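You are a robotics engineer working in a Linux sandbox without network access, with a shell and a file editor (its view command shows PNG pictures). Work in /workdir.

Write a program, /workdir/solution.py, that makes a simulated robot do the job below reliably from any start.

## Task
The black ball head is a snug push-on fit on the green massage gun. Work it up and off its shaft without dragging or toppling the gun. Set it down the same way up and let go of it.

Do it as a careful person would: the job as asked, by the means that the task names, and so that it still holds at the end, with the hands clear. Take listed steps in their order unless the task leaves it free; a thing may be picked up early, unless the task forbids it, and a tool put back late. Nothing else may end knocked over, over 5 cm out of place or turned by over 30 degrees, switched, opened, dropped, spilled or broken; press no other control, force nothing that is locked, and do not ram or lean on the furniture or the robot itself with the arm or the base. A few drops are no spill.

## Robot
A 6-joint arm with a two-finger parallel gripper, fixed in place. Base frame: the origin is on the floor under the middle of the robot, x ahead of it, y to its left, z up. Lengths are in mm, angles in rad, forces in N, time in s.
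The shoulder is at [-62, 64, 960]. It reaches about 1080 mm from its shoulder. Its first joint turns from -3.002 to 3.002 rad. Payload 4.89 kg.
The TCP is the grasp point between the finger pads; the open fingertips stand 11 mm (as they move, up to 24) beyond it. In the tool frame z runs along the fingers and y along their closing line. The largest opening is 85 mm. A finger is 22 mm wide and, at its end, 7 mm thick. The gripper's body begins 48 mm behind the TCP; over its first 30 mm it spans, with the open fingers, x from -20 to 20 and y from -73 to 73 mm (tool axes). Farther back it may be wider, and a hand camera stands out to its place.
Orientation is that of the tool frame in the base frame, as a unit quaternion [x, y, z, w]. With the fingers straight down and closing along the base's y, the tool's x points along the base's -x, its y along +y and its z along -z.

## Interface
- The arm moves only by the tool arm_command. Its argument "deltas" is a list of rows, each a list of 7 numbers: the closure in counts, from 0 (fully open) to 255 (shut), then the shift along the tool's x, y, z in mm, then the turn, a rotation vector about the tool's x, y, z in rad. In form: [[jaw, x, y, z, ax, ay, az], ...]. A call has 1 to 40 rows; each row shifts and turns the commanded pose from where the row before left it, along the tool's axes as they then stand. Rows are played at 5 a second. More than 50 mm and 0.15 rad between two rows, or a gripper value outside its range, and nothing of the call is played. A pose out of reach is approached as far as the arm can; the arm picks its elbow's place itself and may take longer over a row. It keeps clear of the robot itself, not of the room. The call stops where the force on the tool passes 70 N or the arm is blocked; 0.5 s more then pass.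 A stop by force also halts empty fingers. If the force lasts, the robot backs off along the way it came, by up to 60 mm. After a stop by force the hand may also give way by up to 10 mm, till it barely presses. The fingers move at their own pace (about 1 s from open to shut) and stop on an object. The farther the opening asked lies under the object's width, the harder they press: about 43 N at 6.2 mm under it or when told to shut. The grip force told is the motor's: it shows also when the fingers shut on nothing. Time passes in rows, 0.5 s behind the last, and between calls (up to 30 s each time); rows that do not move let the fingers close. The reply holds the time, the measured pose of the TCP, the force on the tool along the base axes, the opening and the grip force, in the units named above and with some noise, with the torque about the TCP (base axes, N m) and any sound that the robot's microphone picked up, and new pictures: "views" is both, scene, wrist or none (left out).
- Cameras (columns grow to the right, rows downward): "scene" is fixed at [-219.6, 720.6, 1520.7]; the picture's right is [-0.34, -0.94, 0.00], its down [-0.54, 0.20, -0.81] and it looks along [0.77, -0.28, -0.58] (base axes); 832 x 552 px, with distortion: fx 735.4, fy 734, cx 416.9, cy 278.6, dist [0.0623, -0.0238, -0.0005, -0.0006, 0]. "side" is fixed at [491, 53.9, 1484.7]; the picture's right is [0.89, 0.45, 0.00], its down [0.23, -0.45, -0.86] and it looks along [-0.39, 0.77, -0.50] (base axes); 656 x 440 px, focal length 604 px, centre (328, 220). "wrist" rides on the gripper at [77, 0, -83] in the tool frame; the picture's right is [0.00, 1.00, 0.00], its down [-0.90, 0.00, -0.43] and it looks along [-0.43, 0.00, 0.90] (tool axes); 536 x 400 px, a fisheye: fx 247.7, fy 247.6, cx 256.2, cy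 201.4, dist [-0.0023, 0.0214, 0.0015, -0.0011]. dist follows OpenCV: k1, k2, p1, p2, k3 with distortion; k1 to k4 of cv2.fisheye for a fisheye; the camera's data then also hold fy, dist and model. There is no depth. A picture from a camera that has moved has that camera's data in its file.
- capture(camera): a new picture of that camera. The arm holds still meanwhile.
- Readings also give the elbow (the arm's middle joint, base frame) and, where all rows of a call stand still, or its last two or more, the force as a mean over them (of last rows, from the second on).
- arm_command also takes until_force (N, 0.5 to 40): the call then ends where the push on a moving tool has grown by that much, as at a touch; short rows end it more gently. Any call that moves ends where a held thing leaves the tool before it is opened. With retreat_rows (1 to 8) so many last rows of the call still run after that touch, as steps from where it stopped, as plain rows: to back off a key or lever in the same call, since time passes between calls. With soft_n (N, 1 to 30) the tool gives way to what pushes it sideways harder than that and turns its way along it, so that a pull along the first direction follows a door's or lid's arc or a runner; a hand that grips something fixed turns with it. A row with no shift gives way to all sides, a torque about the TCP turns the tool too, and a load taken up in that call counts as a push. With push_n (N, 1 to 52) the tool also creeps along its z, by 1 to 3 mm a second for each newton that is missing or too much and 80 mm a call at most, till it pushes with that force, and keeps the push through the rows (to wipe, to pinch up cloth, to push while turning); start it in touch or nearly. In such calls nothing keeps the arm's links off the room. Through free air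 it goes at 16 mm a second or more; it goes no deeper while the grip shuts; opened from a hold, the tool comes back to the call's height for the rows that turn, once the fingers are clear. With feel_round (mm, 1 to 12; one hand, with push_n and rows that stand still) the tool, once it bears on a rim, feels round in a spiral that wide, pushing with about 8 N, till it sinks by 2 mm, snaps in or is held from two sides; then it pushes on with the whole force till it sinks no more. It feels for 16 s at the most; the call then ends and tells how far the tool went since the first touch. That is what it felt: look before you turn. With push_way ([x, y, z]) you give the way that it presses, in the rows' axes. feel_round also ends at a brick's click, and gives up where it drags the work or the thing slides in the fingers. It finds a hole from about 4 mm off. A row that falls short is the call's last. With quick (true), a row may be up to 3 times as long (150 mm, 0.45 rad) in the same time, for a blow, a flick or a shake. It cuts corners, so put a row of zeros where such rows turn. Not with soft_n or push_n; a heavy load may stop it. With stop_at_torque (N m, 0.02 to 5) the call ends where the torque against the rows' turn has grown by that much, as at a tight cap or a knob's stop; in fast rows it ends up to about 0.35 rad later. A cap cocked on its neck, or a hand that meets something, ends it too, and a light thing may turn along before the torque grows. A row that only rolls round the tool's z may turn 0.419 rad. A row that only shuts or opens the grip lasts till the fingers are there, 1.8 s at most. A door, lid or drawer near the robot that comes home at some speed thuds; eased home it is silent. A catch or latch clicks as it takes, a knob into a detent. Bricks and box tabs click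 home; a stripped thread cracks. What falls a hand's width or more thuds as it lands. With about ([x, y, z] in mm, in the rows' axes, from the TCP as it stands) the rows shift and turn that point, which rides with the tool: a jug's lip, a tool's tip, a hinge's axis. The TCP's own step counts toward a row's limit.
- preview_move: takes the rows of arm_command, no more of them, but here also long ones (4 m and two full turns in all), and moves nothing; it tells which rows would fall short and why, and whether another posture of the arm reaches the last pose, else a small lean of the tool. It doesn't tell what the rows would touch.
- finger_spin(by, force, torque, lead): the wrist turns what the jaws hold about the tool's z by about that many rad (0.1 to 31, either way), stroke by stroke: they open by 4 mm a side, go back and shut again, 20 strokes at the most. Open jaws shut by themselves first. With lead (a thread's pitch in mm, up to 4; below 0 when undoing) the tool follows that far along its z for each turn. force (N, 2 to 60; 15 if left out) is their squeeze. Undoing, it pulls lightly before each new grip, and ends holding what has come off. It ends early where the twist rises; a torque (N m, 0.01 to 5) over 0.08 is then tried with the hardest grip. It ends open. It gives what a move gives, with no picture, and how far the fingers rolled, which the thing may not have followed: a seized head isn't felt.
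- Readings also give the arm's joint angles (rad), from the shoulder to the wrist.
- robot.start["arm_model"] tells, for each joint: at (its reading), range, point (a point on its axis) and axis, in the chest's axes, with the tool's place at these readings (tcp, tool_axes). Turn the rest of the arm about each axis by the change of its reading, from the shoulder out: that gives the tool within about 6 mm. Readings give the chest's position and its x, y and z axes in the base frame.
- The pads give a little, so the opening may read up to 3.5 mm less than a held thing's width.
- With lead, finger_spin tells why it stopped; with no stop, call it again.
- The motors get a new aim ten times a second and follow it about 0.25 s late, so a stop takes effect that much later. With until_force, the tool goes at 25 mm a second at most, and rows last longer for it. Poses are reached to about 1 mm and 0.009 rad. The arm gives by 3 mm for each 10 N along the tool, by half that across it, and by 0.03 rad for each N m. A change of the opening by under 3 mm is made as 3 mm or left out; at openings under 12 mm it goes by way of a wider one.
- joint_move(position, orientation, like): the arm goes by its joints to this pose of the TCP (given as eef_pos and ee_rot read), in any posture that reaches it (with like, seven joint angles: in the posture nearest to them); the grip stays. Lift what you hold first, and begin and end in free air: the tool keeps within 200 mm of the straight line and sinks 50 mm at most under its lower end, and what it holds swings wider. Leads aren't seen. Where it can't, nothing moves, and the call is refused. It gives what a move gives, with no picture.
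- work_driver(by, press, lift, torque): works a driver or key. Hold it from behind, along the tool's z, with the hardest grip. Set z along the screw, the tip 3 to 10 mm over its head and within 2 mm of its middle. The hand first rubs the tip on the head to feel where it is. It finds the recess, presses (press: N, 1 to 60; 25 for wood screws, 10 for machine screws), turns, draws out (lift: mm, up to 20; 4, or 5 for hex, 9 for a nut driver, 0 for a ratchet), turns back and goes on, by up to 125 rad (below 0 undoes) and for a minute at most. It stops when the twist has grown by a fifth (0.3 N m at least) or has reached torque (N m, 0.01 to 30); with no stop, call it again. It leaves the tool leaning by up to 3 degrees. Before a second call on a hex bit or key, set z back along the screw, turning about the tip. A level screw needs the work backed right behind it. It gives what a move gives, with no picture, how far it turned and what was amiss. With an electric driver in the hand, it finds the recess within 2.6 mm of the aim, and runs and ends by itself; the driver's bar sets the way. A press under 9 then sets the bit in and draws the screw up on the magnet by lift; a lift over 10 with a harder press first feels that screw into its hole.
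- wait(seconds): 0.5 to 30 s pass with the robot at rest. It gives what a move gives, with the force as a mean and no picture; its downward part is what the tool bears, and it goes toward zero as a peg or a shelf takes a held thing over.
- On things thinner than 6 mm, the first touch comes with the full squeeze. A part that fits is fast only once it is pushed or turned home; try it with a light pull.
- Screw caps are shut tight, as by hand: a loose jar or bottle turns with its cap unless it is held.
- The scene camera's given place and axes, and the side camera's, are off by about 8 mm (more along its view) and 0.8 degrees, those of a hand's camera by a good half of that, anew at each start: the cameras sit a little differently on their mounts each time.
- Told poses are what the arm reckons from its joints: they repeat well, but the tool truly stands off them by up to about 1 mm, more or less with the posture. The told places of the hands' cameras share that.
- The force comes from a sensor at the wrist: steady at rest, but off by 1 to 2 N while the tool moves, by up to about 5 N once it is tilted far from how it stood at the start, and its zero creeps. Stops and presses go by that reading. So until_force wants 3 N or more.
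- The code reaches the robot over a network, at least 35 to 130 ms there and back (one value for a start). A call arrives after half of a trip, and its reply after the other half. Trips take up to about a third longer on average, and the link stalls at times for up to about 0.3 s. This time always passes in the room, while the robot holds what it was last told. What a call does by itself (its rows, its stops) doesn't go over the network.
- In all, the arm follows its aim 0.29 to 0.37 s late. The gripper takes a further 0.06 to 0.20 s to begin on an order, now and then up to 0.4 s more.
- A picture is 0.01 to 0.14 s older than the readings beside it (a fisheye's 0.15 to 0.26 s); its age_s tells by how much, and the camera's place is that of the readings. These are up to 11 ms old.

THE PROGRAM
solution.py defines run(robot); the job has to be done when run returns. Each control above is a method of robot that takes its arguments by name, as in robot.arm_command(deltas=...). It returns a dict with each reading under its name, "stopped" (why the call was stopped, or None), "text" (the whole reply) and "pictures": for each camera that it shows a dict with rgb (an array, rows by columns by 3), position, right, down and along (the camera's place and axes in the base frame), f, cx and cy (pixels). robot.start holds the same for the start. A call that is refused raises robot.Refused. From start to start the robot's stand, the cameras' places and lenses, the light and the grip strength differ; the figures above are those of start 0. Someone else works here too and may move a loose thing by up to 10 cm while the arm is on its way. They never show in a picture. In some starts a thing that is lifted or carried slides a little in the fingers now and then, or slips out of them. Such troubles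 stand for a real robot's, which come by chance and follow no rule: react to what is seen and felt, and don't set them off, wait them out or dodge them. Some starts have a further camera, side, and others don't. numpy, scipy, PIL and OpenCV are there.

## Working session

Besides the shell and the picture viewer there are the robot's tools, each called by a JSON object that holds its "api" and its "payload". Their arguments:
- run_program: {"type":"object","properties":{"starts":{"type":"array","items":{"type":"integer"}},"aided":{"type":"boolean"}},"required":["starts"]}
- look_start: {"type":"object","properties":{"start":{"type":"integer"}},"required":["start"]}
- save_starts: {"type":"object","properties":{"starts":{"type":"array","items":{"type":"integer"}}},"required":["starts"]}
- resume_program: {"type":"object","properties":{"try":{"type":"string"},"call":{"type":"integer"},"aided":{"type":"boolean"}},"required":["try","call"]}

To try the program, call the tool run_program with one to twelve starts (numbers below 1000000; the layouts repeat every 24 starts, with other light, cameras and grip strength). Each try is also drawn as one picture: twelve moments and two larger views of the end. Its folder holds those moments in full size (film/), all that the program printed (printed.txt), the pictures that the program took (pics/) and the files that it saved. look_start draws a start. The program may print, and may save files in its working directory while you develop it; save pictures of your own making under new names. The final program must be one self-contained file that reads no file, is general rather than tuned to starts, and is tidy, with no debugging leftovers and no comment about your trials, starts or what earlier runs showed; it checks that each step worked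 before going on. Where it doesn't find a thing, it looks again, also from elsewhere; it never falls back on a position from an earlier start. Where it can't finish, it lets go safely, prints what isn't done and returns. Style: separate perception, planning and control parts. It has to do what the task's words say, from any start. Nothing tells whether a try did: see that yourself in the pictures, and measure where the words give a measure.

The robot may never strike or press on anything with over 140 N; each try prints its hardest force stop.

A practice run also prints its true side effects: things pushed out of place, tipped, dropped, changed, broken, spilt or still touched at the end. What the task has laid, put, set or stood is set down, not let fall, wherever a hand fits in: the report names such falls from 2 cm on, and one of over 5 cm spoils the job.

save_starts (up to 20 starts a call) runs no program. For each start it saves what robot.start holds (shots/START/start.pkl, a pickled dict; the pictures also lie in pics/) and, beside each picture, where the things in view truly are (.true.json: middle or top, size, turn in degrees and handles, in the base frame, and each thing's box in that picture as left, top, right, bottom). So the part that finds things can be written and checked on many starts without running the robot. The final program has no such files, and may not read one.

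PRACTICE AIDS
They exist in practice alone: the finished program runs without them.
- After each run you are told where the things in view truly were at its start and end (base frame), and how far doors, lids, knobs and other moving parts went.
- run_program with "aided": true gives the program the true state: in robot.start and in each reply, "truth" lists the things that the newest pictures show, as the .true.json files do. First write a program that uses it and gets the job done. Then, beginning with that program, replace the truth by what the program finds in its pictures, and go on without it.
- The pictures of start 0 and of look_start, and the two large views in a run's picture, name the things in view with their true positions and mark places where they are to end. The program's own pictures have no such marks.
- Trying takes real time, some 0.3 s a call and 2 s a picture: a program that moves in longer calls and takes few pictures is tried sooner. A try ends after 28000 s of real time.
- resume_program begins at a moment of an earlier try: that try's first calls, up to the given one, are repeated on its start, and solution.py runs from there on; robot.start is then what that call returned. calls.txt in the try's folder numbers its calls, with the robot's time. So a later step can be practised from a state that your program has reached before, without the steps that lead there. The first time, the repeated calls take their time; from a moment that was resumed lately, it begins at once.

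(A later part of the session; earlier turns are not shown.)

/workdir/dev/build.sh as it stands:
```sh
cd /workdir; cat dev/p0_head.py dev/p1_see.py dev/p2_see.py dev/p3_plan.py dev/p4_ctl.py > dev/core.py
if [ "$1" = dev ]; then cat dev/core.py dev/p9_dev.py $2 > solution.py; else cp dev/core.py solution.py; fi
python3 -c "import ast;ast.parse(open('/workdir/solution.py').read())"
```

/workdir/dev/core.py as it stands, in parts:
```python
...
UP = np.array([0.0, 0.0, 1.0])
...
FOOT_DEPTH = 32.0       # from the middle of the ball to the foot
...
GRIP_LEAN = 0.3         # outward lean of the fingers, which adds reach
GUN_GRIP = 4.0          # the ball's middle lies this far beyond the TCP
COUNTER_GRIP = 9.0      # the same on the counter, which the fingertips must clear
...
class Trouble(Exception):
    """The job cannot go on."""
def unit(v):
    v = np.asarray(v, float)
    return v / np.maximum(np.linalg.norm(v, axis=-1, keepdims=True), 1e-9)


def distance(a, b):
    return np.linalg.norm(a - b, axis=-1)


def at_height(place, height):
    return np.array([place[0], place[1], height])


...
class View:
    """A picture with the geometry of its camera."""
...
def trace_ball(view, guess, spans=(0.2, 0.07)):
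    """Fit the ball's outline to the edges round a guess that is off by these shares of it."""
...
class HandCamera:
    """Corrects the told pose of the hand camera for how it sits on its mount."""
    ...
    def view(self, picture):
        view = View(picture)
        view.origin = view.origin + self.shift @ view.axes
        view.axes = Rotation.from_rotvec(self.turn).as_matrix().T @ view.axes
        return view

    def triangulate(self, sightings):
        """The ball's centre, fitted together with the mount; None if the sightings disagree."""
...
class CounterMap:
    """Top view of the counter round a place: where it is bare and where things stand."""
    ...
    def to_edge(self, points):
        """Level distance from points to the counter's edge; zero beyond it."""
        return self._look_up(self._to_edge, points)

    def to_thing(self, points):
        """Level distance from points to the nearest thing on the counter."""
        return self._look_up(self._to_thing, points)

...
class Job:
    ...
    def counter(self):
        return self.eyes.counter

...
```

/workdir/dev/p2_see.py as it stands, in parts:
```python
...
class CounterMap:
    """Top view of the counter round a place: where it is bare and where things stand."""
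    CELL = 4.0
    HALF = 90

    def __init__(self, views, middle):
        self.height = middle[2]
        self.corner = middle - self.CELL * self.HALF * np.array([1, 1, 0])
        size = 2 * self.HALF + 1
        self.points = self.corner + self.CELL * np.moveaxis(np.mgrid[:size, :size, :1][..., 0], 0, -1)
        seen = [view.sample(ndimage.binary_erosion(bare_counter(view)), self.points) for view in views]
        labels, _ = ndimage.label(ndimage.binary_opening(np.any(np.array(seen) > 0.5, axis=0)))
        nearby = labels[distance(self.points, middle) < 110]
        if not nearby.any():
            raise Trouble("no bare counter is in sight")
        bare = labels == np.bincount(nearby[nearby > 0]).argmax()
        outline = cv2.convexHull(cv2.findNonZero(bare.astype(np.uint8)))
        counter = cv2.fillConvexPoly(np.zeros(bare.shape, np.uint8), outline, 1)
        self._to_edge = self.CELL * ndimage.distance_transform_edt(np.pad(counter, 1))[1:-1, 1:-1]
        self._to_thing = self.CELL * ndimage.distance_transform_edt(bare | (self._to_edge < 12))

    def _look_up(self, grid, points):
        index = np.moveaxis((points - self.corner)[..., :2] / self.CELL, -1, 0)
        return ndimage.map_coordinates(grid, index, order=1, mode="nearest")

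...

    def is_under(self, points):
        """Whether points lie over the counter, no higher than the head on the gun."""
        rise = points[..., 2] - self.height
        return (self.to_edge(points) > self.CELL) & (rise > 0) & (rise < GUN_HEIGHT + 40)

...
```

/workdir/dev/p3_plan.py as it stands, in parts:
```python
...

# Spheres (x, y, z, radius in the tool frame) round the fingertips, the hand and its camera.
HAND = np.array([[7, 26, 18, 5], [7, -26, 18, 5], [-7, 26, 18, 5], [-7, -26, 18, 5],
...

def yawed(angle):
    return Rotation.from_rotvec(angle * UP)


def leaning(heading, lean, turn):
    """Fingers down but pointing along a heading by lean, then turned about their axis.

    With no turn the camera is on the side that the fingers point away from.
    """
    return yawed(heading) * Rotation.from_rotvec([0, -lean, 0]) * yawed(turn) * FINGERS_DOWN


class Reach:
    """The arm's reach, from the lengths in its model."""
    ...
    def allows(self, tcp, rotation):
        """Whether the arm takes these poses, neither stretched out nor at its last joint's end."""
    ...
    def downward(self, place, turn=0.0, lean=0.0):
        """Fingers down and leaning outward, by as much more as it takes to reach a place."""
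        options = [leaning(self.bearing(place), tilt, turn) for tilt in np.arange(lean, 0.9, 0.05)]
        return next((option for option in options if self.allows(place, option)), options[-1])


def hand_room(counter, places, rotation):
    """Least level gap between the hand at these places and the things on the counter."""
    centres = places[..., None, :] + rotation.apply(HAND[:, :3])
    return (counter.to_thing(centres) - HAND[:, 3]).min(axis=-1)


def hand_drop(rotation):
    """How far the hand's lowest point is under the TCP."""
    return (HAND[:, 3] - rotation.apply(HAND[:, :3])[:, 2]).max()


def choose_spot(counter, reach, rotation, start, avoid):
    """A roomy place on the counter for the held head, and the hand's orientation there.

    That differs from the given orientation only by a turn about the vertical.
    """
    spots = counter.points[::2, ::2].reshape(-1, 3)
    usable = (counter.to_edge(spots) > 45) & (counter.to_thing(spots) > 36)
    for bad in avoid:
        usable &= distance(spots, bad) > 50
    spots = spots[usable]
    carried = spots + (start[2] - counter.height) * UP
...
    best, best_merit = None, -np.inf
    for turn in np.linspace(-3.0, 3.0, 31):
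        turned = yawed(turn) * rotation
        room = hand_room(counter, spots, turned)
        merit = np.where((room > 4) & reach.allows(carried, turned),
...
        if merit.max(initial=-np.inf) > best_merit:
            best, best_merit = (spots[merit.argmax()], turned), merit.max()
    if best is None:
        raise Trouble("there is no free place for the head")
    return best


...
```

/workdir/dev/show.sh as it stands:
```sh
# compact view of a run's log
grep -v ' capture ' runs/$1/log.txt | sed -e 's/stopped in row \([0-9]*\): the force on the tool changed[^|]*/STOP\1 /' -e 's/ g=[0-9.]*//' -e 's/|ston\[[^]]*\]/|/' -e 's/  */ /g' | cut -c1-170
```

```bash
cd /workdir && sh dev/show.sh 011_start24 | awk '/work_off/{f=1} f' | cut -c1-150; echo; sh dev/show.sh 011_start24 | awk '/work_off/{exit} {print}' | grep -v '##' | sed -n '1p;5p;9p;$p'
```

```text
## work_off True
## choose_spot [555.1 727.6 860.4] [ 22. 20. -96.] [-70. -66. -30.] 172.00 21.12
 35 arm10 t=75.3 p=[555.2,726.7,1059.9] F=[-0.37,0.04,0.44] w=43.6 |n-0.0 |head[556,728,1051]y-75t0 | gun[393,728,915]y143t0 
 36 arm8 t=77.6 p=[555.6,726.1,921.4] F=[-0.31,0.13,0.12] w=43.6 |n-0.0 |head[557,727,912]y-75t0 | gun[393,728,915]y143t0 
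 37 arm5 t=79.4 p=[555.4,725.8,921.2] F=[-0.81,-0.01,0.53] w=43.6 |n-0.0 |head[554,727,912]y-60t12 | gun[393,728,915]y143t0 
## DROP 0.79 60
 38 arm5 t=81.3 p=[555.4,725.8,921.2] F=[-0.35,0.12,0.88] w=52.4 |n-0.0 |head[556,721,889]y-57t14 | gun[393,728,915]y143t0 
 39 arm5 t=83.5 p=[555.4,725.8,921.2] F=[-0.45,0.19,0.92] w=41.6 |n-0.0 |head[552,725,889]y-59t14 | gun[393,728,915]y143t0 
 40 arm13 t=86.8 p=[363.0,685.7,921.8] F=[2.27,1.24,3.62] w=41.6 |n-0.0 |head[366,687,890]y-54t23 | gun[325,700,915]y160t0 
 41 arm40 t=95.6 p=[362.8,686.1,962.8] F=[-0.3,0.3,-0.2] w=41.6 |n-0.0 |head[366,688,931]y-54t23 | gun[325,700,915]y160t0 
 42 arm40 t=104.3 p=[363.1,685.8,1004.3] F=[-0.7,-0.2,0.4] w=41.6 |n-0.0 |head[366,687,972]y-54t23 | gun[325,700,915]y160t0 
 43 arm2 t=105.5 p=[363.1,685.8,1004.2] F=[-0.64,-0.06,0.26] w=41.6 |n-0.0 |head[366,688,972]y-54t23 | gun[325,700,915]y160t0 
## touch_down False -14.01
 44 arm8 t=108.6 p=[363.1,685.8,1004.3] F=[-0.63,-0.02,0.45] w=85.2 |n-0.0 | gun[325,700,915]y160t0 |head[564,749,880]y107t72 
 45 arm7 t=110.8 p=[362.7,685.6,1074.2] F=[-0.62,0.1,0.12] w=85.2 |n-0.0 | gun[325,700,915]y160t0 |head[542,703,880]y-132t72 
 46 arm5 t=112.5 p=[362.6,685.8,1074.3] F=[-0.11,-0.29,-0.1] w=85.2 |n-0.0 | gun[325,700,915]y160t0 |head[542,703,880]y-132t72 
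## find_head 0.96 0.93 [547. 699.5 879.2]
 48 arm15 t=116.6 p=[547.4,699.1,1099.3] F=[-0.46,-0.04,0.12] w=85.2 |n-0.0 |head[542,703,880]y-132t72 | gun[325,700,915]y160t0 
## find_head 1.00 0.89 [545. 699.3 878.3]
 50 arm24 t=122.4 p=[544.4,699.7,1098.8] F=[0.27,0.76,0.05] w=85.2 |n-0.0 |head[542,703,880]y-132t72 | gun[325,700,915]y160t0 
## find_head 0.95 0.85 [544.1 700.9 878.3]
 52 arm13 t=126.0 p=[544.3,700.9,1074.9] F=[0.0,0.25,0.39] w=85.2 |n-0.0 |head[542,703,880]y-132t72 | gun[325,700,915]y160t0 
## find_head 0.88 0.83 [545. 700.4 879.7]
## least_squares [544.3 699.9 881.4 0.2 -0. -0. ] 0.35 0.15
## lying_stem 132.00
## plan_pick [-10. 18. -98.] [-67. 71. 20.] [ 15. 14. -98.] [54. 82. 20.]
 54 arm17 t=130.6 p=[545.5,698.7,1074.0] F=[-0.13,0.22,-0.07] w=85.2 |n-0.0 |head[542,703,880]y-132t72 | gun[325,700,915]y160t0 
 55 arm30 t=137.4 p=[544.9,697.4,934.6] F=[-0.33,0.48,0.6] w=85.2 |n-0.0 |head[542,703,880]y-132t72 | gun[325,700,915]y160t0 
## ball_is_at True 0.92 1.86 0.77
 57 arm11 t=140.4 p=[544.4,698.4,890.2] F=[-0.74,0.47,0.31] w=85.2 |n-0.0 |head[542,703,880]y-132t72 | gun[325,700,915]y160t0 
## ball_is_at True 0.89 1.43 0.91
 59 arm5 t=142.3 p=[545.7,698.5,890.3] F=[-0.73,0.14,0.46] w=85.2 |n-0.0 |head[542,703,880]y-132t72 | gun[325,700,915]y160t0 
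 60 arm8 t=145.7 p=[545.9,698.5,890.7] F=[-0.55,0.22,0.67] w=43.6 |n-0.0 |head[542,704,880]y-132t72 | gun[325,700,915]y160t0 
 61 arm17 t=149.9 p=[546.0,698.3,1057.9] F=[-0.35,0.17,-0.19] w=43.6 |n-0.0 |head[542,704,1048]y-132t72 | gun[325,700,915]y160t0 
 62 arm16 t=153.8 p=[546.5,698.2,1058.9] F=[-0.13,0.11,-0.54] w=43.6 |n-0.0 |head[545,696,1047]y-24t55 | gun[325,700,915]y160t0 
## choose_spot [547.1 719.6 860.4] [ 5. 20. -98.] [-2. 98. 20.] 180.00 20.60
 63 arm22 t=159.0 p=[548.4,719.3,1059.0] F=[-0.29,0.52,-0.3] w=43.6 |n-0.0 |head[549,726,1049]y-174t72 
## spot_is_bare False
 65 arm4 t=160.7 p=[548.4,719.3,1059.0] F=[-0.23,0.47,-0.36] w=43.6 |n-0.0 |head[549,726,1049]y-174t72 
 66 arm3 t=162.0 p=[548.3,719.3,1059.0] F=[-0.23,0.42,-0.36] w=43.6 |n-0.0 |head[549,726,1049]y-174t72 
## choose_spot [507.1 687.6 860.4] [ 18. -9. -98.] [ 96. -20. 20.] 208.81 10.87
 67 arm16 t=164.0 p=[533.6,707.0,1058.8] F=[-0.2,0.2,-0.2] w=43.6 |n-0.0 |head[538,712,1049]y147t72 | gun[325,700,915]y160t0 
 68 arm4 t=165.5 p=[533.6,707.0,1058.8] F=[-0.27,0.07,-0.05] w=43.6 |n-0.0 |head[538,712,1048]y147t72 | gun[325,700,915]y160t0 
 69 arm3 t=166.9 p=[533.6,707.0,1058.8] F=[-0.24,0.08,-0.06] w=43.6 |n-0.0 |head[538,712,1049]y147t72 | gun[325,700,915]y160t0 
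## choose_spot [379.1 591.6 860.4] [-14. 15. -98.] [-83. 51. 20.] 48.83 4.87
 70 arm15 t=170.7 p=[379.5,590.9,1059.4] F=[-0.26,0.1,-0.26] w=43.6 |n-0.0 |head[374,595,1049]y-117t72 | gun[325,700,915]y160t0 
## spot_is_bare False
 72 arm4 t=172.4 p=[379.5,591.0,1059.4] F=[-0.19,-0.06,-0.17] w=43.6 |n-0.0 |head[374,595,1049]y-117t72 | gun[325,700,915]y160t0 
 73 arm3 t=173.7 p=[379.6,591.0,1059.4] F=[-0.18,-0.07,-0.17] w=43.6 |n-0.0 |head[374,595,1049]y-117t72 | gun[325,700,915]y160t0 
 74 arm13 t=177.1 p=[545.3,697.8,1059.0] F=[-0.24,0.2,0.11] w=43.6 |n-0.0 |head[541,703,1049]y-132t72 | gun[325,700,915]y160t0 
 75 arm31 t=184.0 p=[544.1,697.3,914.1] F=[0.07,0.13,0.08] w=43.6 |n-0.0 |head[540,703,904]y-132t72 | gun[325,700,915]y160t0 
 76 arm40 t=190.0 p=[544.9,697.4,890.5] F=[-0.2,0.0,1.0] w=43.6 STOP27 |n-0.0 |head[541,703,880]y-132t72 | gun[325,700,915]y160t0 
 77 arm21 t=191.5 p=[544.9,697.3,890.5] F=[0.0,0.2,1.1] w=43.6 STOP4 |n-0.0 |head[541,703,880]y-132t72 | gun[325,700,915]y160t0 
## touch_down True 0.30
 78 arm8 t=194.4 p=[544.9,697.3,890.4] F=[-0.11,-0.15,0.6] w=85.2 |n-0.0 |head[541,703,880]y-132t72 | gun[325,700,915]y160t0 
 79 arm15 t=198.2 p=[544.7,696.9,1075.2] F=[-0.6,0.43,0.02] w=85.2 |n-0.0 |head[541,703,880]y-132t72 | gun[325,700,915]y160t0 

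 1 arm13 t=4.0 p=[368.7,706.0,1152.6] F=[-0.4,0.36,0.33] w=85.2 |n-0.0 |head[363,688,1009]y-52t0 | gun[393,728,915]y143t0 
 9 arm13 t=18.9 p=[361.2,687.0,1071.4] F=[-0.25,-0.02,0.45] w=85.2 |n-0.0 |head[363,688,1009]y-52t0 | gun[393,728,915]y143t0 
 16 arm5 t=27.3 p=[362.7,686.4,1018.0] F=[-0.46,0.3,0.85] w=85.2 |n-0.0 |head[363,688,1009]y-52t0 | gun[393,728,915]y143t0 
 34 arm18 t=72.5 p=[362.5,686.5,1059.7] F=[-0.23,0.04,-0.13] w=43.6 |n-0.0 |head[363,688,1051]y-52t0 | gun[393,728,915]y143t0 
```

```bash
cd /workdir && for s in 25 26 27; do echo == $s; sh dev/show.sh 011_start$s | awk '/DROP/{f=1} f' | grep -E '##|STOP' | grep -v find_head | cut -c1-130; done
```

```text
== 25
## DROP 0.55 110
## least_squares [420. 832.5 881.1 -0.1 -0.1 -0.1] 0.69 0.34
## lying_stem -75.00
## plan_pick [-10. 38. -92.] [-24. 89. 39.] [-15. -36. -92.] [-37. -85. 39.]
## ball_is_at True 0.86 1.52 0.54
## ball_is_at True 0.92 0.10 0.08
## choose_spot [428.7 845. 859.5] [ -5. 39. -92.] [-12. 91. 39.] 212.00 11.19
## spot_is_bare False
## choose_spot [316.7 685. 859.5] [ 32. 23. -92.] [75. 54. 39.] 50.91 8.12
 66 arm40 t=155.7 p=[420.1,830.2,889.7] F=[-0.4,0.6,1.6] w=43.7 STOP29 |n-0.0 |head[420,829,880]y-24t72 | gun[304,839,915]y147t0 
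 67 arm21 t=157.1 p=[420.0,830.1,889.7] F=[-0.5,0.4,1.4] w=43.7 STOP4 |n-0.0 |head[420,829,880]y-24t72 | gun[304,839,915]y147t0 
## touch_down True 0.33
== 26
## DROP 0.81 60
## least_squares [343.1 713. 881.6 -0.2 0.1 0. ] 0.35 -0.07
## lying_stem 168.00
## plan_pick [-21. -0. -98.] [ 95. -23. -20.] [ 3. 20. -98.] [-38. -90. -20.]
## ball_is_at True 0.88 2.55 1.99
## ball_is_at True 0.85 3.02 2.70
## choose_spot [374.4 728.9 862.6] [ 14. 15. -98.] [-83. -53. -20.] 59.46 15.75
## spot_is_bare True
 61 arm40 t=152.2 p=[372.4,731.8,889.7] F=[-0.2,-0.3,0.5] w=43.5 STOP38 |n-0.0 |head[378,735,883]y-48t66 | gun[237,798,915]y-158t0
 62 arm12 t=153.7 p=[372.4,731.7,889.7] F=[0.0,-0.3,0.3] w=43.5 STOP4 |n-0.0 |head[378,735,883]y-48t66 | gun[237,798,915]y-158t0 
## touch_down True -8.94
## least_squares [373.9 732.8 881.3 0. -0.1 0. ] 0.30 -0.08
## lying_stem 36.00
## plan_pick [ 18. 10. -98.] [-79. -59. -20.] [ 10. 17. -98.] [-38. -91. -20.]
## ball_is_at True 0.86 3.12 1.87
## ball_is_at True 0.90 3.46 2.89
## choose_spot [374.4 744.9 862.6] [ 16. 12. -98.] [-70. -69. -20.] 74.73 10.49
## spot_is_bare True
 85 arm40 t=216.4 p=[373.9,744.2,890.3] F=[0.2,-0.2,0.6] w=43.5 STOP38 |n-0.0 |head[379,748,880]y-42t72 | gun[237,798,915]y-158t0 
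 86 arm12 t=217.9 p=[373.9,744.2,890.3] F=[0.3,-0.2,0.2] w=43.5 STOP4 |n-0.0 |head[379,748,880]y-42t72 | gun[237,798,915]y-158t0 
## touch_down True -8.34
## least_squares [375.7 745.4 881.7 0. 0. 0. ] 0.16 -0.06
## lying_stem 42.00
## plan_pick [ 18. 10. -98.] [-71. -67. -20.] [ 12. 17. -98.] [-36. -91. -20.]
## ball_is_at True 0.83 2.83 1.63
## ball_is_at True 0.89 2.96 2.45
## choose_spot [374.4 744.9 862.6] [ 18. 11. -98.] [-69. -70. -20.] 74.73 9.38
## spot_is_bare True
109 arm40 t=279.1 p=[376.7,742.5,891.1] F=[0.0,-0.1,0.3] w=43.5 STOP35 |n-0.0 |head[382,746,880]y-40t72 | gun[237,798,915]y-158t0 
110 arm13 t=280.5 p=[376.7,742.5,891.0] F=[0.0,-0.1,0.1] w=43.5 STOP4 |n-0.0 |head[382,746,880]y-40t72 | gun[237,798,915]y-158t0 
## touch_down True -7.64
## least_squares [379. 743.7 881.6 -0. -0. 0. ] 0.38 -0.05
## lying_stem 45.00
## plan_pick [ 21. 21. -96.] [-68. -68. -30.] [ 12. 27. -96.] [-38. -88. -30.]
## ball_is_at True 0.86 2.94 1.85
## ball_is_at True 0.97 3.23 2.69
## choose_spot [390.4 720.9 862.6] [ 12. 27. -96.] [-38. -88. -30.] 48.17 19.40
## spot_is_bare True
133 arm40 t=343.5 p=[390.8,719.3,890.2] F=[0.1,-0.2,0.5] w=43.5 STOP40 |n-0.0 |head[394,725,881]y-18t70 | gun[237,798,915]y-158t0 
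134 arm12 t=345.0 p=[390.8,719.2,890.0] F=[0.0,-0.2,0.5] w=43.5 STOP5 |n-0.0 |head[394,725,881]y-18t70 | gun[237,798,915]y-158t0 
## touch_down True -8.64
## least_squares [391.8 721.2 881.7 0.1 0. 0. ] 0.37 -0.05
## lying_stem 66.00
## plan_pick [ 21. 43. -88.] [-34. -81. -48.] [-27. -66. -70.] [-27. -64. 72.]
## ball_is_at True 0.86 2.93 1.92
## ball_is_at True 0.94 3.09 2.63
## choose_spot [366.4 720.9 862.6] [ 4. 72. -70.] [ 4. 70. 72.] 52.00 19.93
## spot_is_bare False
## choose_spot [318.4 960.9 862.6] [-11. 71. -70.] [-10. 69. 72.] 156.00 21.69
## spot_is_bare False
## choose_spot [294.4 912.9 862.6] [-49. 53. -70.] [-47. 51. 72.] 204.00 6.88
## spot_is_bare False
## choose_spot [358.4 920.9 862.6] [ 65. 30. -70.] [63. 29. 72.] 195.35 7.38
171 arm40 t=435.6 p=[390.6,716.2,885.7] F=[-0.5,-0.3,0.0] w=43.5 STOP31 |n-0.0 |head[393,720,885]y-18t64 | gun[237,798,915]y-158t0
172 arm17 t=437.1 p=[390.5,716.1,885.7] F=[-0.3,0.1,0.5] w=43.5 STOP5 |n-0.0 |head[393,720,885]y-18t64 | gun[237,798,915]y-158t0 
## touch_down True -3.86
== 27
## DROP 0.92 110
## least_squares [365.3 796.3 882. -0.2 -0.2 -0. ] 0.52 0.26
## lying_stem 111.00
## plan_pick [ -1. 10. -99.] [-37. 93. 10.] [ 6. 9. -99.] [35. 93. 10.]
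## ball_is_at True 0.90 3.20 1.27
## ball_is_at True 0.88 2.78 1.61
## choose_spot [341.6 793.7 858.9] [ 2. 10. -99.] [-4. 99. 10.] 204.00 20.82
## spot_is_bare True
 63 arm40 t=163.4 p=[343.1,794.0,891.1] F=[-0.1,-0.4,0.3] w=43.6 STOP32 |n-0.0 |head[343,799,880]y-104t72 | gun[197,782,915]y157t0
 64 arm17 t=164.9 p=[343.0,794.0,891.1] F=[0.3,0.1,0.5] w=43.6 STOP4 |n-0.0 |head[343,799,880]y-104t72 | gun[197,782,915]y157t0 
## touch_down True -3.83
## least_squares [343.2 794.9 882.2 0.1 -0. -0. ] 0.57 0.28
## lying_stem 90.00
## plan_pick [ 12. 20. -97.] [-6. 98. 20.] [ 18. 15. -97.] [27. 94. 20.]
## ball_is_at True 0.93 3.50 1.29
## ball_is_at True 0.89 2.96 1.73
## choose_spot [341.6 793.7 858.9] [ 14. 18. -97.] [ 8. 98. 20.] 204.00 20.40
## spot_is_bare False
## choose_spot [357.6 841.7 858.9] [ 10. 21. -97.] [-12. 97. 20.] 188.00 6.23
## spot_is_bare False
## choose_spot [317.6 745.7 858.9] [ 20. -11. -97.] [98. 9. 20.] 185.60 5.83
## choose_spot [221.6 641.7 858.9] [-12. 20. -97.] [-88. 43. 20.] 45.25 10.97
## spot_is_bare False
101 arm40 t=263.5 p=[343.2,792.1,891.4] F=[-0.1,-0.3,0.5] w=43.6 STOP27 |n-0.0 |head[344,798,881]y-105t72 | gun[197,782,915]y157t0
102 arm21 t=265.1 p=[343.2,792.2,891.4] F=[-0.5,-0.3,0.8] w=43.6 STOP5 |n-0.0 |head[344,798,880]y-105t72 | gun[197,782,915]y157t0 
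## touch_down True 0.41
```

```bash
cd /workdir && python3 - <<'EOF'
s=open('dev/p3_plan.py').read()
s=s[:s.index('def choose_spot')]+'''def choose_spot(counter, reach, rotations, start, avoid=()):
    """A place on the counter for the held head and the hand's orientation there, or None.

    That is the first of the rotations, turned about the vertical. The place
    has room for the hand in each of them, turned alike.
    """
    spots = counter.points[::2, ::2].reshape(-1, 3)
    usable = (counter.to_edge(spots) > 45) & (counter.to_thing(spots) > 36)
    for bad in avoid:
        usable &= distance(spots, bad) > 50
    spots = spots[usable]
    carried = spots + (start[2] - counter.height) * UP
    appeal = 0.25 * np.minimum(counter.to_edge(spots), 110) - 0.1 * distance(carried, start)
    best, best_merit = None, -np.inf
    for turn in np.linspace(-3.0, 3.0, 31):
        turned = [yawed(turn) * rotation for rotation in rotations]
        room = np.min([hand_room(counter, spots, rotation) for rotation in turned], axis=0)
        reached = np.all([reach.allows(carried, rotation) for rotation in turned], axis=0)
        merit = np.where(reached & (room > 8), appeal + np.minimum(room, 20) - 5 * abs(turn), -np.inf)
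        if merit.max(initial=-np.inf) > best_merit:
            best, best_merit = (spots[merit.argmax()], turned[0]), merit.max()
    return best


def plan_pick(counter, reach, ball, stem, travel_height):
    """The hand's orientation to pick up a loose head, and the rotations for choose_spot.

    The fingers close across the stem. Where no grip lets them stand the head
    up, they lay it down where there is room for such a grip.
    """
    tipped = Rotation.from_rotvec(unit(np.cross(stem, UP)) * np.arccos(-stem[2]))
    stem_heading = np.arctan2(stem[1], stem[0])
    options = []
    for heading, lean, turn in product(np.linspace(-np.pi, np.pi, 48, endpoint=False),
                                       np.arange(0.0, 2.2, 0.1), (0.0, np.pi)):
        upright = leaning(heading, lean, turn)
        pick = tipped * upright
        along = pick.apply(UP)
        grip = ball - COUNTER_GRIP * along
        if (along[2] > -np.cos(MOST_LEAN) or hand_drop(pick) > grip[2] - counter.height - 2
                or not reach.allows(at_height(grip, travel_height), pick)):
            continue
        room = hand_room(counter, grip, pick)
        if room > 0:
            merit = min(room, 15) - 30 * along[2]
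            if lean < MOST_LEAN:
                options.append((merit + 100 - 15 * lean, pick, [upright]))
            else:
                options.append((merit, pick, [pick, leaning(stem_heading, 0.6, np.pi - turn)]))
    for _, pick, rotations in sorted(options, key=lambda option: -option[0])[:30]:
        if choose_spot(counter, reach, rotations, at_height(ball, travel_height)):
            return pick, rotations
    raise Trouble("the head lies where the fingers cannot take it")


'''
open('dev/p3_plan.py','w').write(s)
s=open('dev/p0_head.py').read()
s=s.replace("GUN_GRIP = 4.0 ","MOST_LEAN = 0.83\nGUN_GRIP = 4.0 ")
open('dev/p0_head.py','w').write(s)
EOF
sh dev/build.sh dev; cat > dev/t_plan.py <<'EOF'
import pickle,sys,time
exec(open('dev/core.py').read())
np.set_printoptions(precision=1,suppress=True)
def load(run):
    rec=pickle.load(open(f'runs/{run}/rec.pkl','rb'));reach=Reach(rec[0][2])
    pics=[l['pictures']['wrist'] for n,k,l in rec if n=='capture'][:5]
    c=np.array([t for t in rec[2][2]['truth'] if 'piston' in t['name']][0]['centre']);c[2]=1014
    cam=HandCamera();ball=cam.triangulate([trace_ball(View(p),c) for p in pics])
    return CounterMap([cam.view(p) for p in pics],at_height(ball,ball[2]-154)),reach,ball
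if __name__=='__main__':
  for run in sys.argv[2:]:
    m,reach,gun=load(run);th=m.height+199;rng=np.random.default_rng(0);out=[];t=time.time()
    r=reach.downward(at_height(gun,th),lean=GRIP_LEAN);sp,ro=choose_spot(m,reach,[r],at_height(gun,th))
    print(run,'spot',sp-gun,m.to_edge(sp[None]),hand_room(m,sp,ro))
    while len(out)<int(sys.argv[1]):
        p=gun+rng.uniform(0.2,1.1)*(sp-gun)+np.append(rng.normal(size=2)*40,0);p[2]=m.height+22
        if m.to_thing(p[None])[0]<20 or m.to_edge(p[None])[0]<10: continue
        h=rng.uniform(-np.pi,np.pi);stem=unit([np.cos(h),np.sin(h),-0.277]);res='+'
        room=int(m.to_thing(p[None])[0])
        for n in range(1,5):
            try: pick,rots=plan_pick(m,reach,p,stem,th)
            except Trouble: res=f'F{n}({room})';break
            spot,put=choose_spot(m,reach,rots,at_height(p,th))
            stem=(put*pick.inv()).apply(stem)
            if stem[2]<-0.99: res=str(n);break
            p=spot+COUNTER_GRIP*put.apply(UP);p[2]=m.height+22
        out.append(res)
    print(' '.join(out),f'{(time.time()-t)/len(out):.1f}s')
EOF
(python3 dev/t_plan.py 30 011_start24 010_start22 > /tmp/a.txt 2>&1 &); python3 dev/t_plan.py 30 011_start26 011_start27; sleep 15; cat /tmp/a.txt
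```

```text
011_start26 spot [  72.  -32. -154.] [56.6] 19.14581107020284
1 F1(31) F1(30) F1(20) 1 F1(49) F1(30) 2 F1(31) F1(26) F1(29) 1 1 F1(21) 2 2 F1(27) 2 2 F1(33) F1(55) 2 2 F1(49) 1 2 2 F1(40) 2 1 0.3s
011_start27 spot [ 176.   80. -154.] [188.] 22.08237618719386
F1(51) 1 F1(64) F1(68) F1(70) 1 2 F1(67) F1(65) F1(45) F1(43) F1(48) F1(76) F1(65) F1(57) F1(42) F1(37) 1 F1(27) F1(69) F1(55) 1 2 F1(54) 2 F1(31) F1(70) F1(55) F1(64) F1(63) 0.2s
011_start24 spot [ 192.   40. -154.] [172.] 21.122971711587745
F1(47) F1(40) F1(61) F1(58) F1(69) 1 1 F1(67) F1(52) F1(34) F1(43) F1(46) F1(69) F1(25) 1 F1(30) F1(41) 1 F1(30) F1(70) F1(46) 1 2 F1(63) F1(49) F1(34) F1(76) F1(51) F1(65) F1(60) 0.1s
010_start22 spot [  56.  -56. -154.] [48.] 17.813932023469462
1 1 F1(41) F1(41) F1(56) F1(47) F1(23) F1(47) 2 F1(37) F1(20) 1 1 F1(34) F1(24) 2 F1(47) 1 F1(59) 1 2 F1(31) F1(54) F1(29) F1(24) F1(55) F1(24) F1(49) F1(37) 2 0.2s
```

```bash
cd /workdir && python3 - <<'EOF'
s=open('dev/p2_see.py').read()
s=s.replace('''        self._to_thing = self.CELL * ndimage.distance_transform_edt(bare | (self._to_edge < 12))
''','''        things, _ = ndimage.label(~bare & (self._to_edge >= 12))
        self._to_thing = self.CELL * ndimage.distance_transform_edt(things == 0)
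        self._to_gun = self.CELL * ndimage.distance_transform_edt(things != things[self.HALF, self.HALF])
''')
s=s.replace('''    """Top view of the counter round a place: where it is bare and where things stand."""''','''    """Top view of the counter round the gun: where it is bare and where things stand."""''')
s=s.replace('''    def is_under(self''','''    def to_gun(self, points):
        """Level distance from points to the gun."""
        return self._look_up(self._to_gun, points)

    def is_under(self''')
open('dev/p2_see.py','w').write(s)

s=open('dev/p3_plan.py').read()
a=s.index('# Spheres (x');b=s.index('def yawed')
s=s[:a]+'''# Spheres (x, y, z, radius in the tool frame) round the fingers, and round the hand with its camera.
FINGERS = np.array([[7, 26, 18, 5], [7, -26, 18, 5], [-7, 26, 18, 5], [-7, -26, 18, 5],
                    [0, 43, 0, 11], [0, -43, 0, 11]], float)
HAND = np.vstack([FINGERS, [[0, 48, -55, 27], [0, -48, -55, 27], [0, 0, -100, 46], [77, 0, -88, 34]]])


'''+s[b:]
s=s.replace('''def leaning(''','''def swung(start, end):
    """The least rotation that takes one direction to another."""
    return Rotation.from_rotvec(unit(np.cross(start, end)) * np.arccos(np.clip(start @ end, -1, 1)))


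def leaning(''')
a=s.index('def hand_room');b=s.index('def hand_drop')
s=s[:a]+'''def gap(clearance, spheres, places, rotation):
    """Least clearance of the spheres with the tool at each of the places."""
    centres = places[..., None, :] + rotation.apply(spheres[:, :3])
    return (clearance(centres) - spheres[:, 3]).min(axis=-1)


'''+s[b:]
s=s.replace("hand_room(counter, spots, rotation)","gap(counter.to_thing, HAND, spots, rotation)")
s=s[:s.index('def plan_pick')]+'''def plan_pick(counter, reach, ball, stem, travel_height):
    """The hand's orientation to pick up a loose head, and the rotations for choose_spot.

    The fingers close across the stem. Where no grip lets them stand the head
    up, they lay it down where there is room for such a grip.
    """
    tipped = swung(-UP, stem)
    laying, righting = (leaning(np.arctan2(stem[1], stem[0]), lean, 0.0) for lean in (0.2, 0.6))
    options = []
    for heading, lean, side, skew in product(np.linspace(-np.pi, np.pi, 36, endpoint=False),
                                             np.arange(0.0, 2.0, 0.1), (0.0, np.pi), (0.0, -0.4, 0.4)):
        upright = leaning(heading, lean, side + skew)
        pick = tipped * upright
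        along = pick.apply(UP)
        grip = ball - COUNTER_GRIP * along
        if (along[2] > -np.cos(MOST_LEAN) or hand_drop(pick) > grip[2] - counter.height - 2
                or not reach.allows(at_height(grip, travel_height), pick)
                or gap(counter.to_thing, FINGERS, grip, pick) < 0
                or gap(counter.to_gun, HAND, grip, pick) < 0):
            continue
        merit = min(gap(counter.to_thing, HAND, grip, pick), 15) - 30 * along[2] - 10 * abs(skew)
        if lean < MOST_LEAN and hand_drop(upright) < FOOT_DEPTH:
            options.append((merit + 25 - 15 * lean, pick, [upright]))
        else:
            options.append((merit, pick, [swung(along, laying.apply(UP)) * pick, righting]))
    for _, pick, rotations in sorted(options, key=lambda option: -option[0])[:30]:
        if choose_spot(counter, reach, rotations, at_height(ball, travel_height)):
            return pick, rotations
    raise Trouble("the head lies where the fingers cannot take it")


'''
open('dev/p3_plan.py','w').write(s)
t=open('dev/t_plan.py').read()
t=t.replace("hand_room(m,sp,ro)","gap(m.to_thing,HAND,sp,ro)").replace("room=int(m.to_thing(p[None])[0])","room=f'{int(m.to_thing(p[None])[0])},{int(m.to_gun(p[None])[0])}'")
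t=t.replace("            p=spot+COUNTER","            stem[2]=0;stem=unit(unit(stem)+[0,0,-0.277])\n            p=spot+COUNTER")
open('dev/t_plan.py','w').write(t)
EOF
sh dev/build.sh dev; (python3 dev/t_plan.py 30 011_start24 010_start22 > /tmp/a.txt 2>&1 &); python3 dev/t_plan.py 30 011_start26 011_start27; sleep 25; cat /tmp/a.txt
```

```text
011_start26 spot [  72.  -32. -154.] [56.6] 21.14581107020284
1 2 F1(30,30) F1(20,20) 1 2 F1(30,30) 2 F1(31,82) 1 1 1 1 F1(21,21) 2 1 2 2 2 F1(33,33) 2 2 2 1 1 2 2 2 1 1 0.4s
011_start27 spot [ 176.   80. -154.] [188.] 19.922733831385003
2 1 2 2 2 1 2 2 2 2 2 2 2 2 F1(57,57) 1 F1(37,37) 1 2 2 2 1 2 2 2 2 2 1 2 2 0.4s
011_start24 spot [ 192.   40. -154.] [172.] 22.122971711587745
2 1 2 2 2 1 1 2 2 F1(34,34) F1(43,140) 2 2 2 1 2 F1(41,41) 1 1 2 2 1 2 F1(63,64) F1(49,49) 2 2 2 2 2 0.4s
010_start22 spot [  56.  -56. -154.] [48.] 19.813932023469462
2 1 2 2 2 2 F1(23,93) 1 2 2 F1(20,20) 1 1 2 F1(24,24) 2 2 1 1 1 2 2 2 1 2 2 1 1 2 2 0.4s
```

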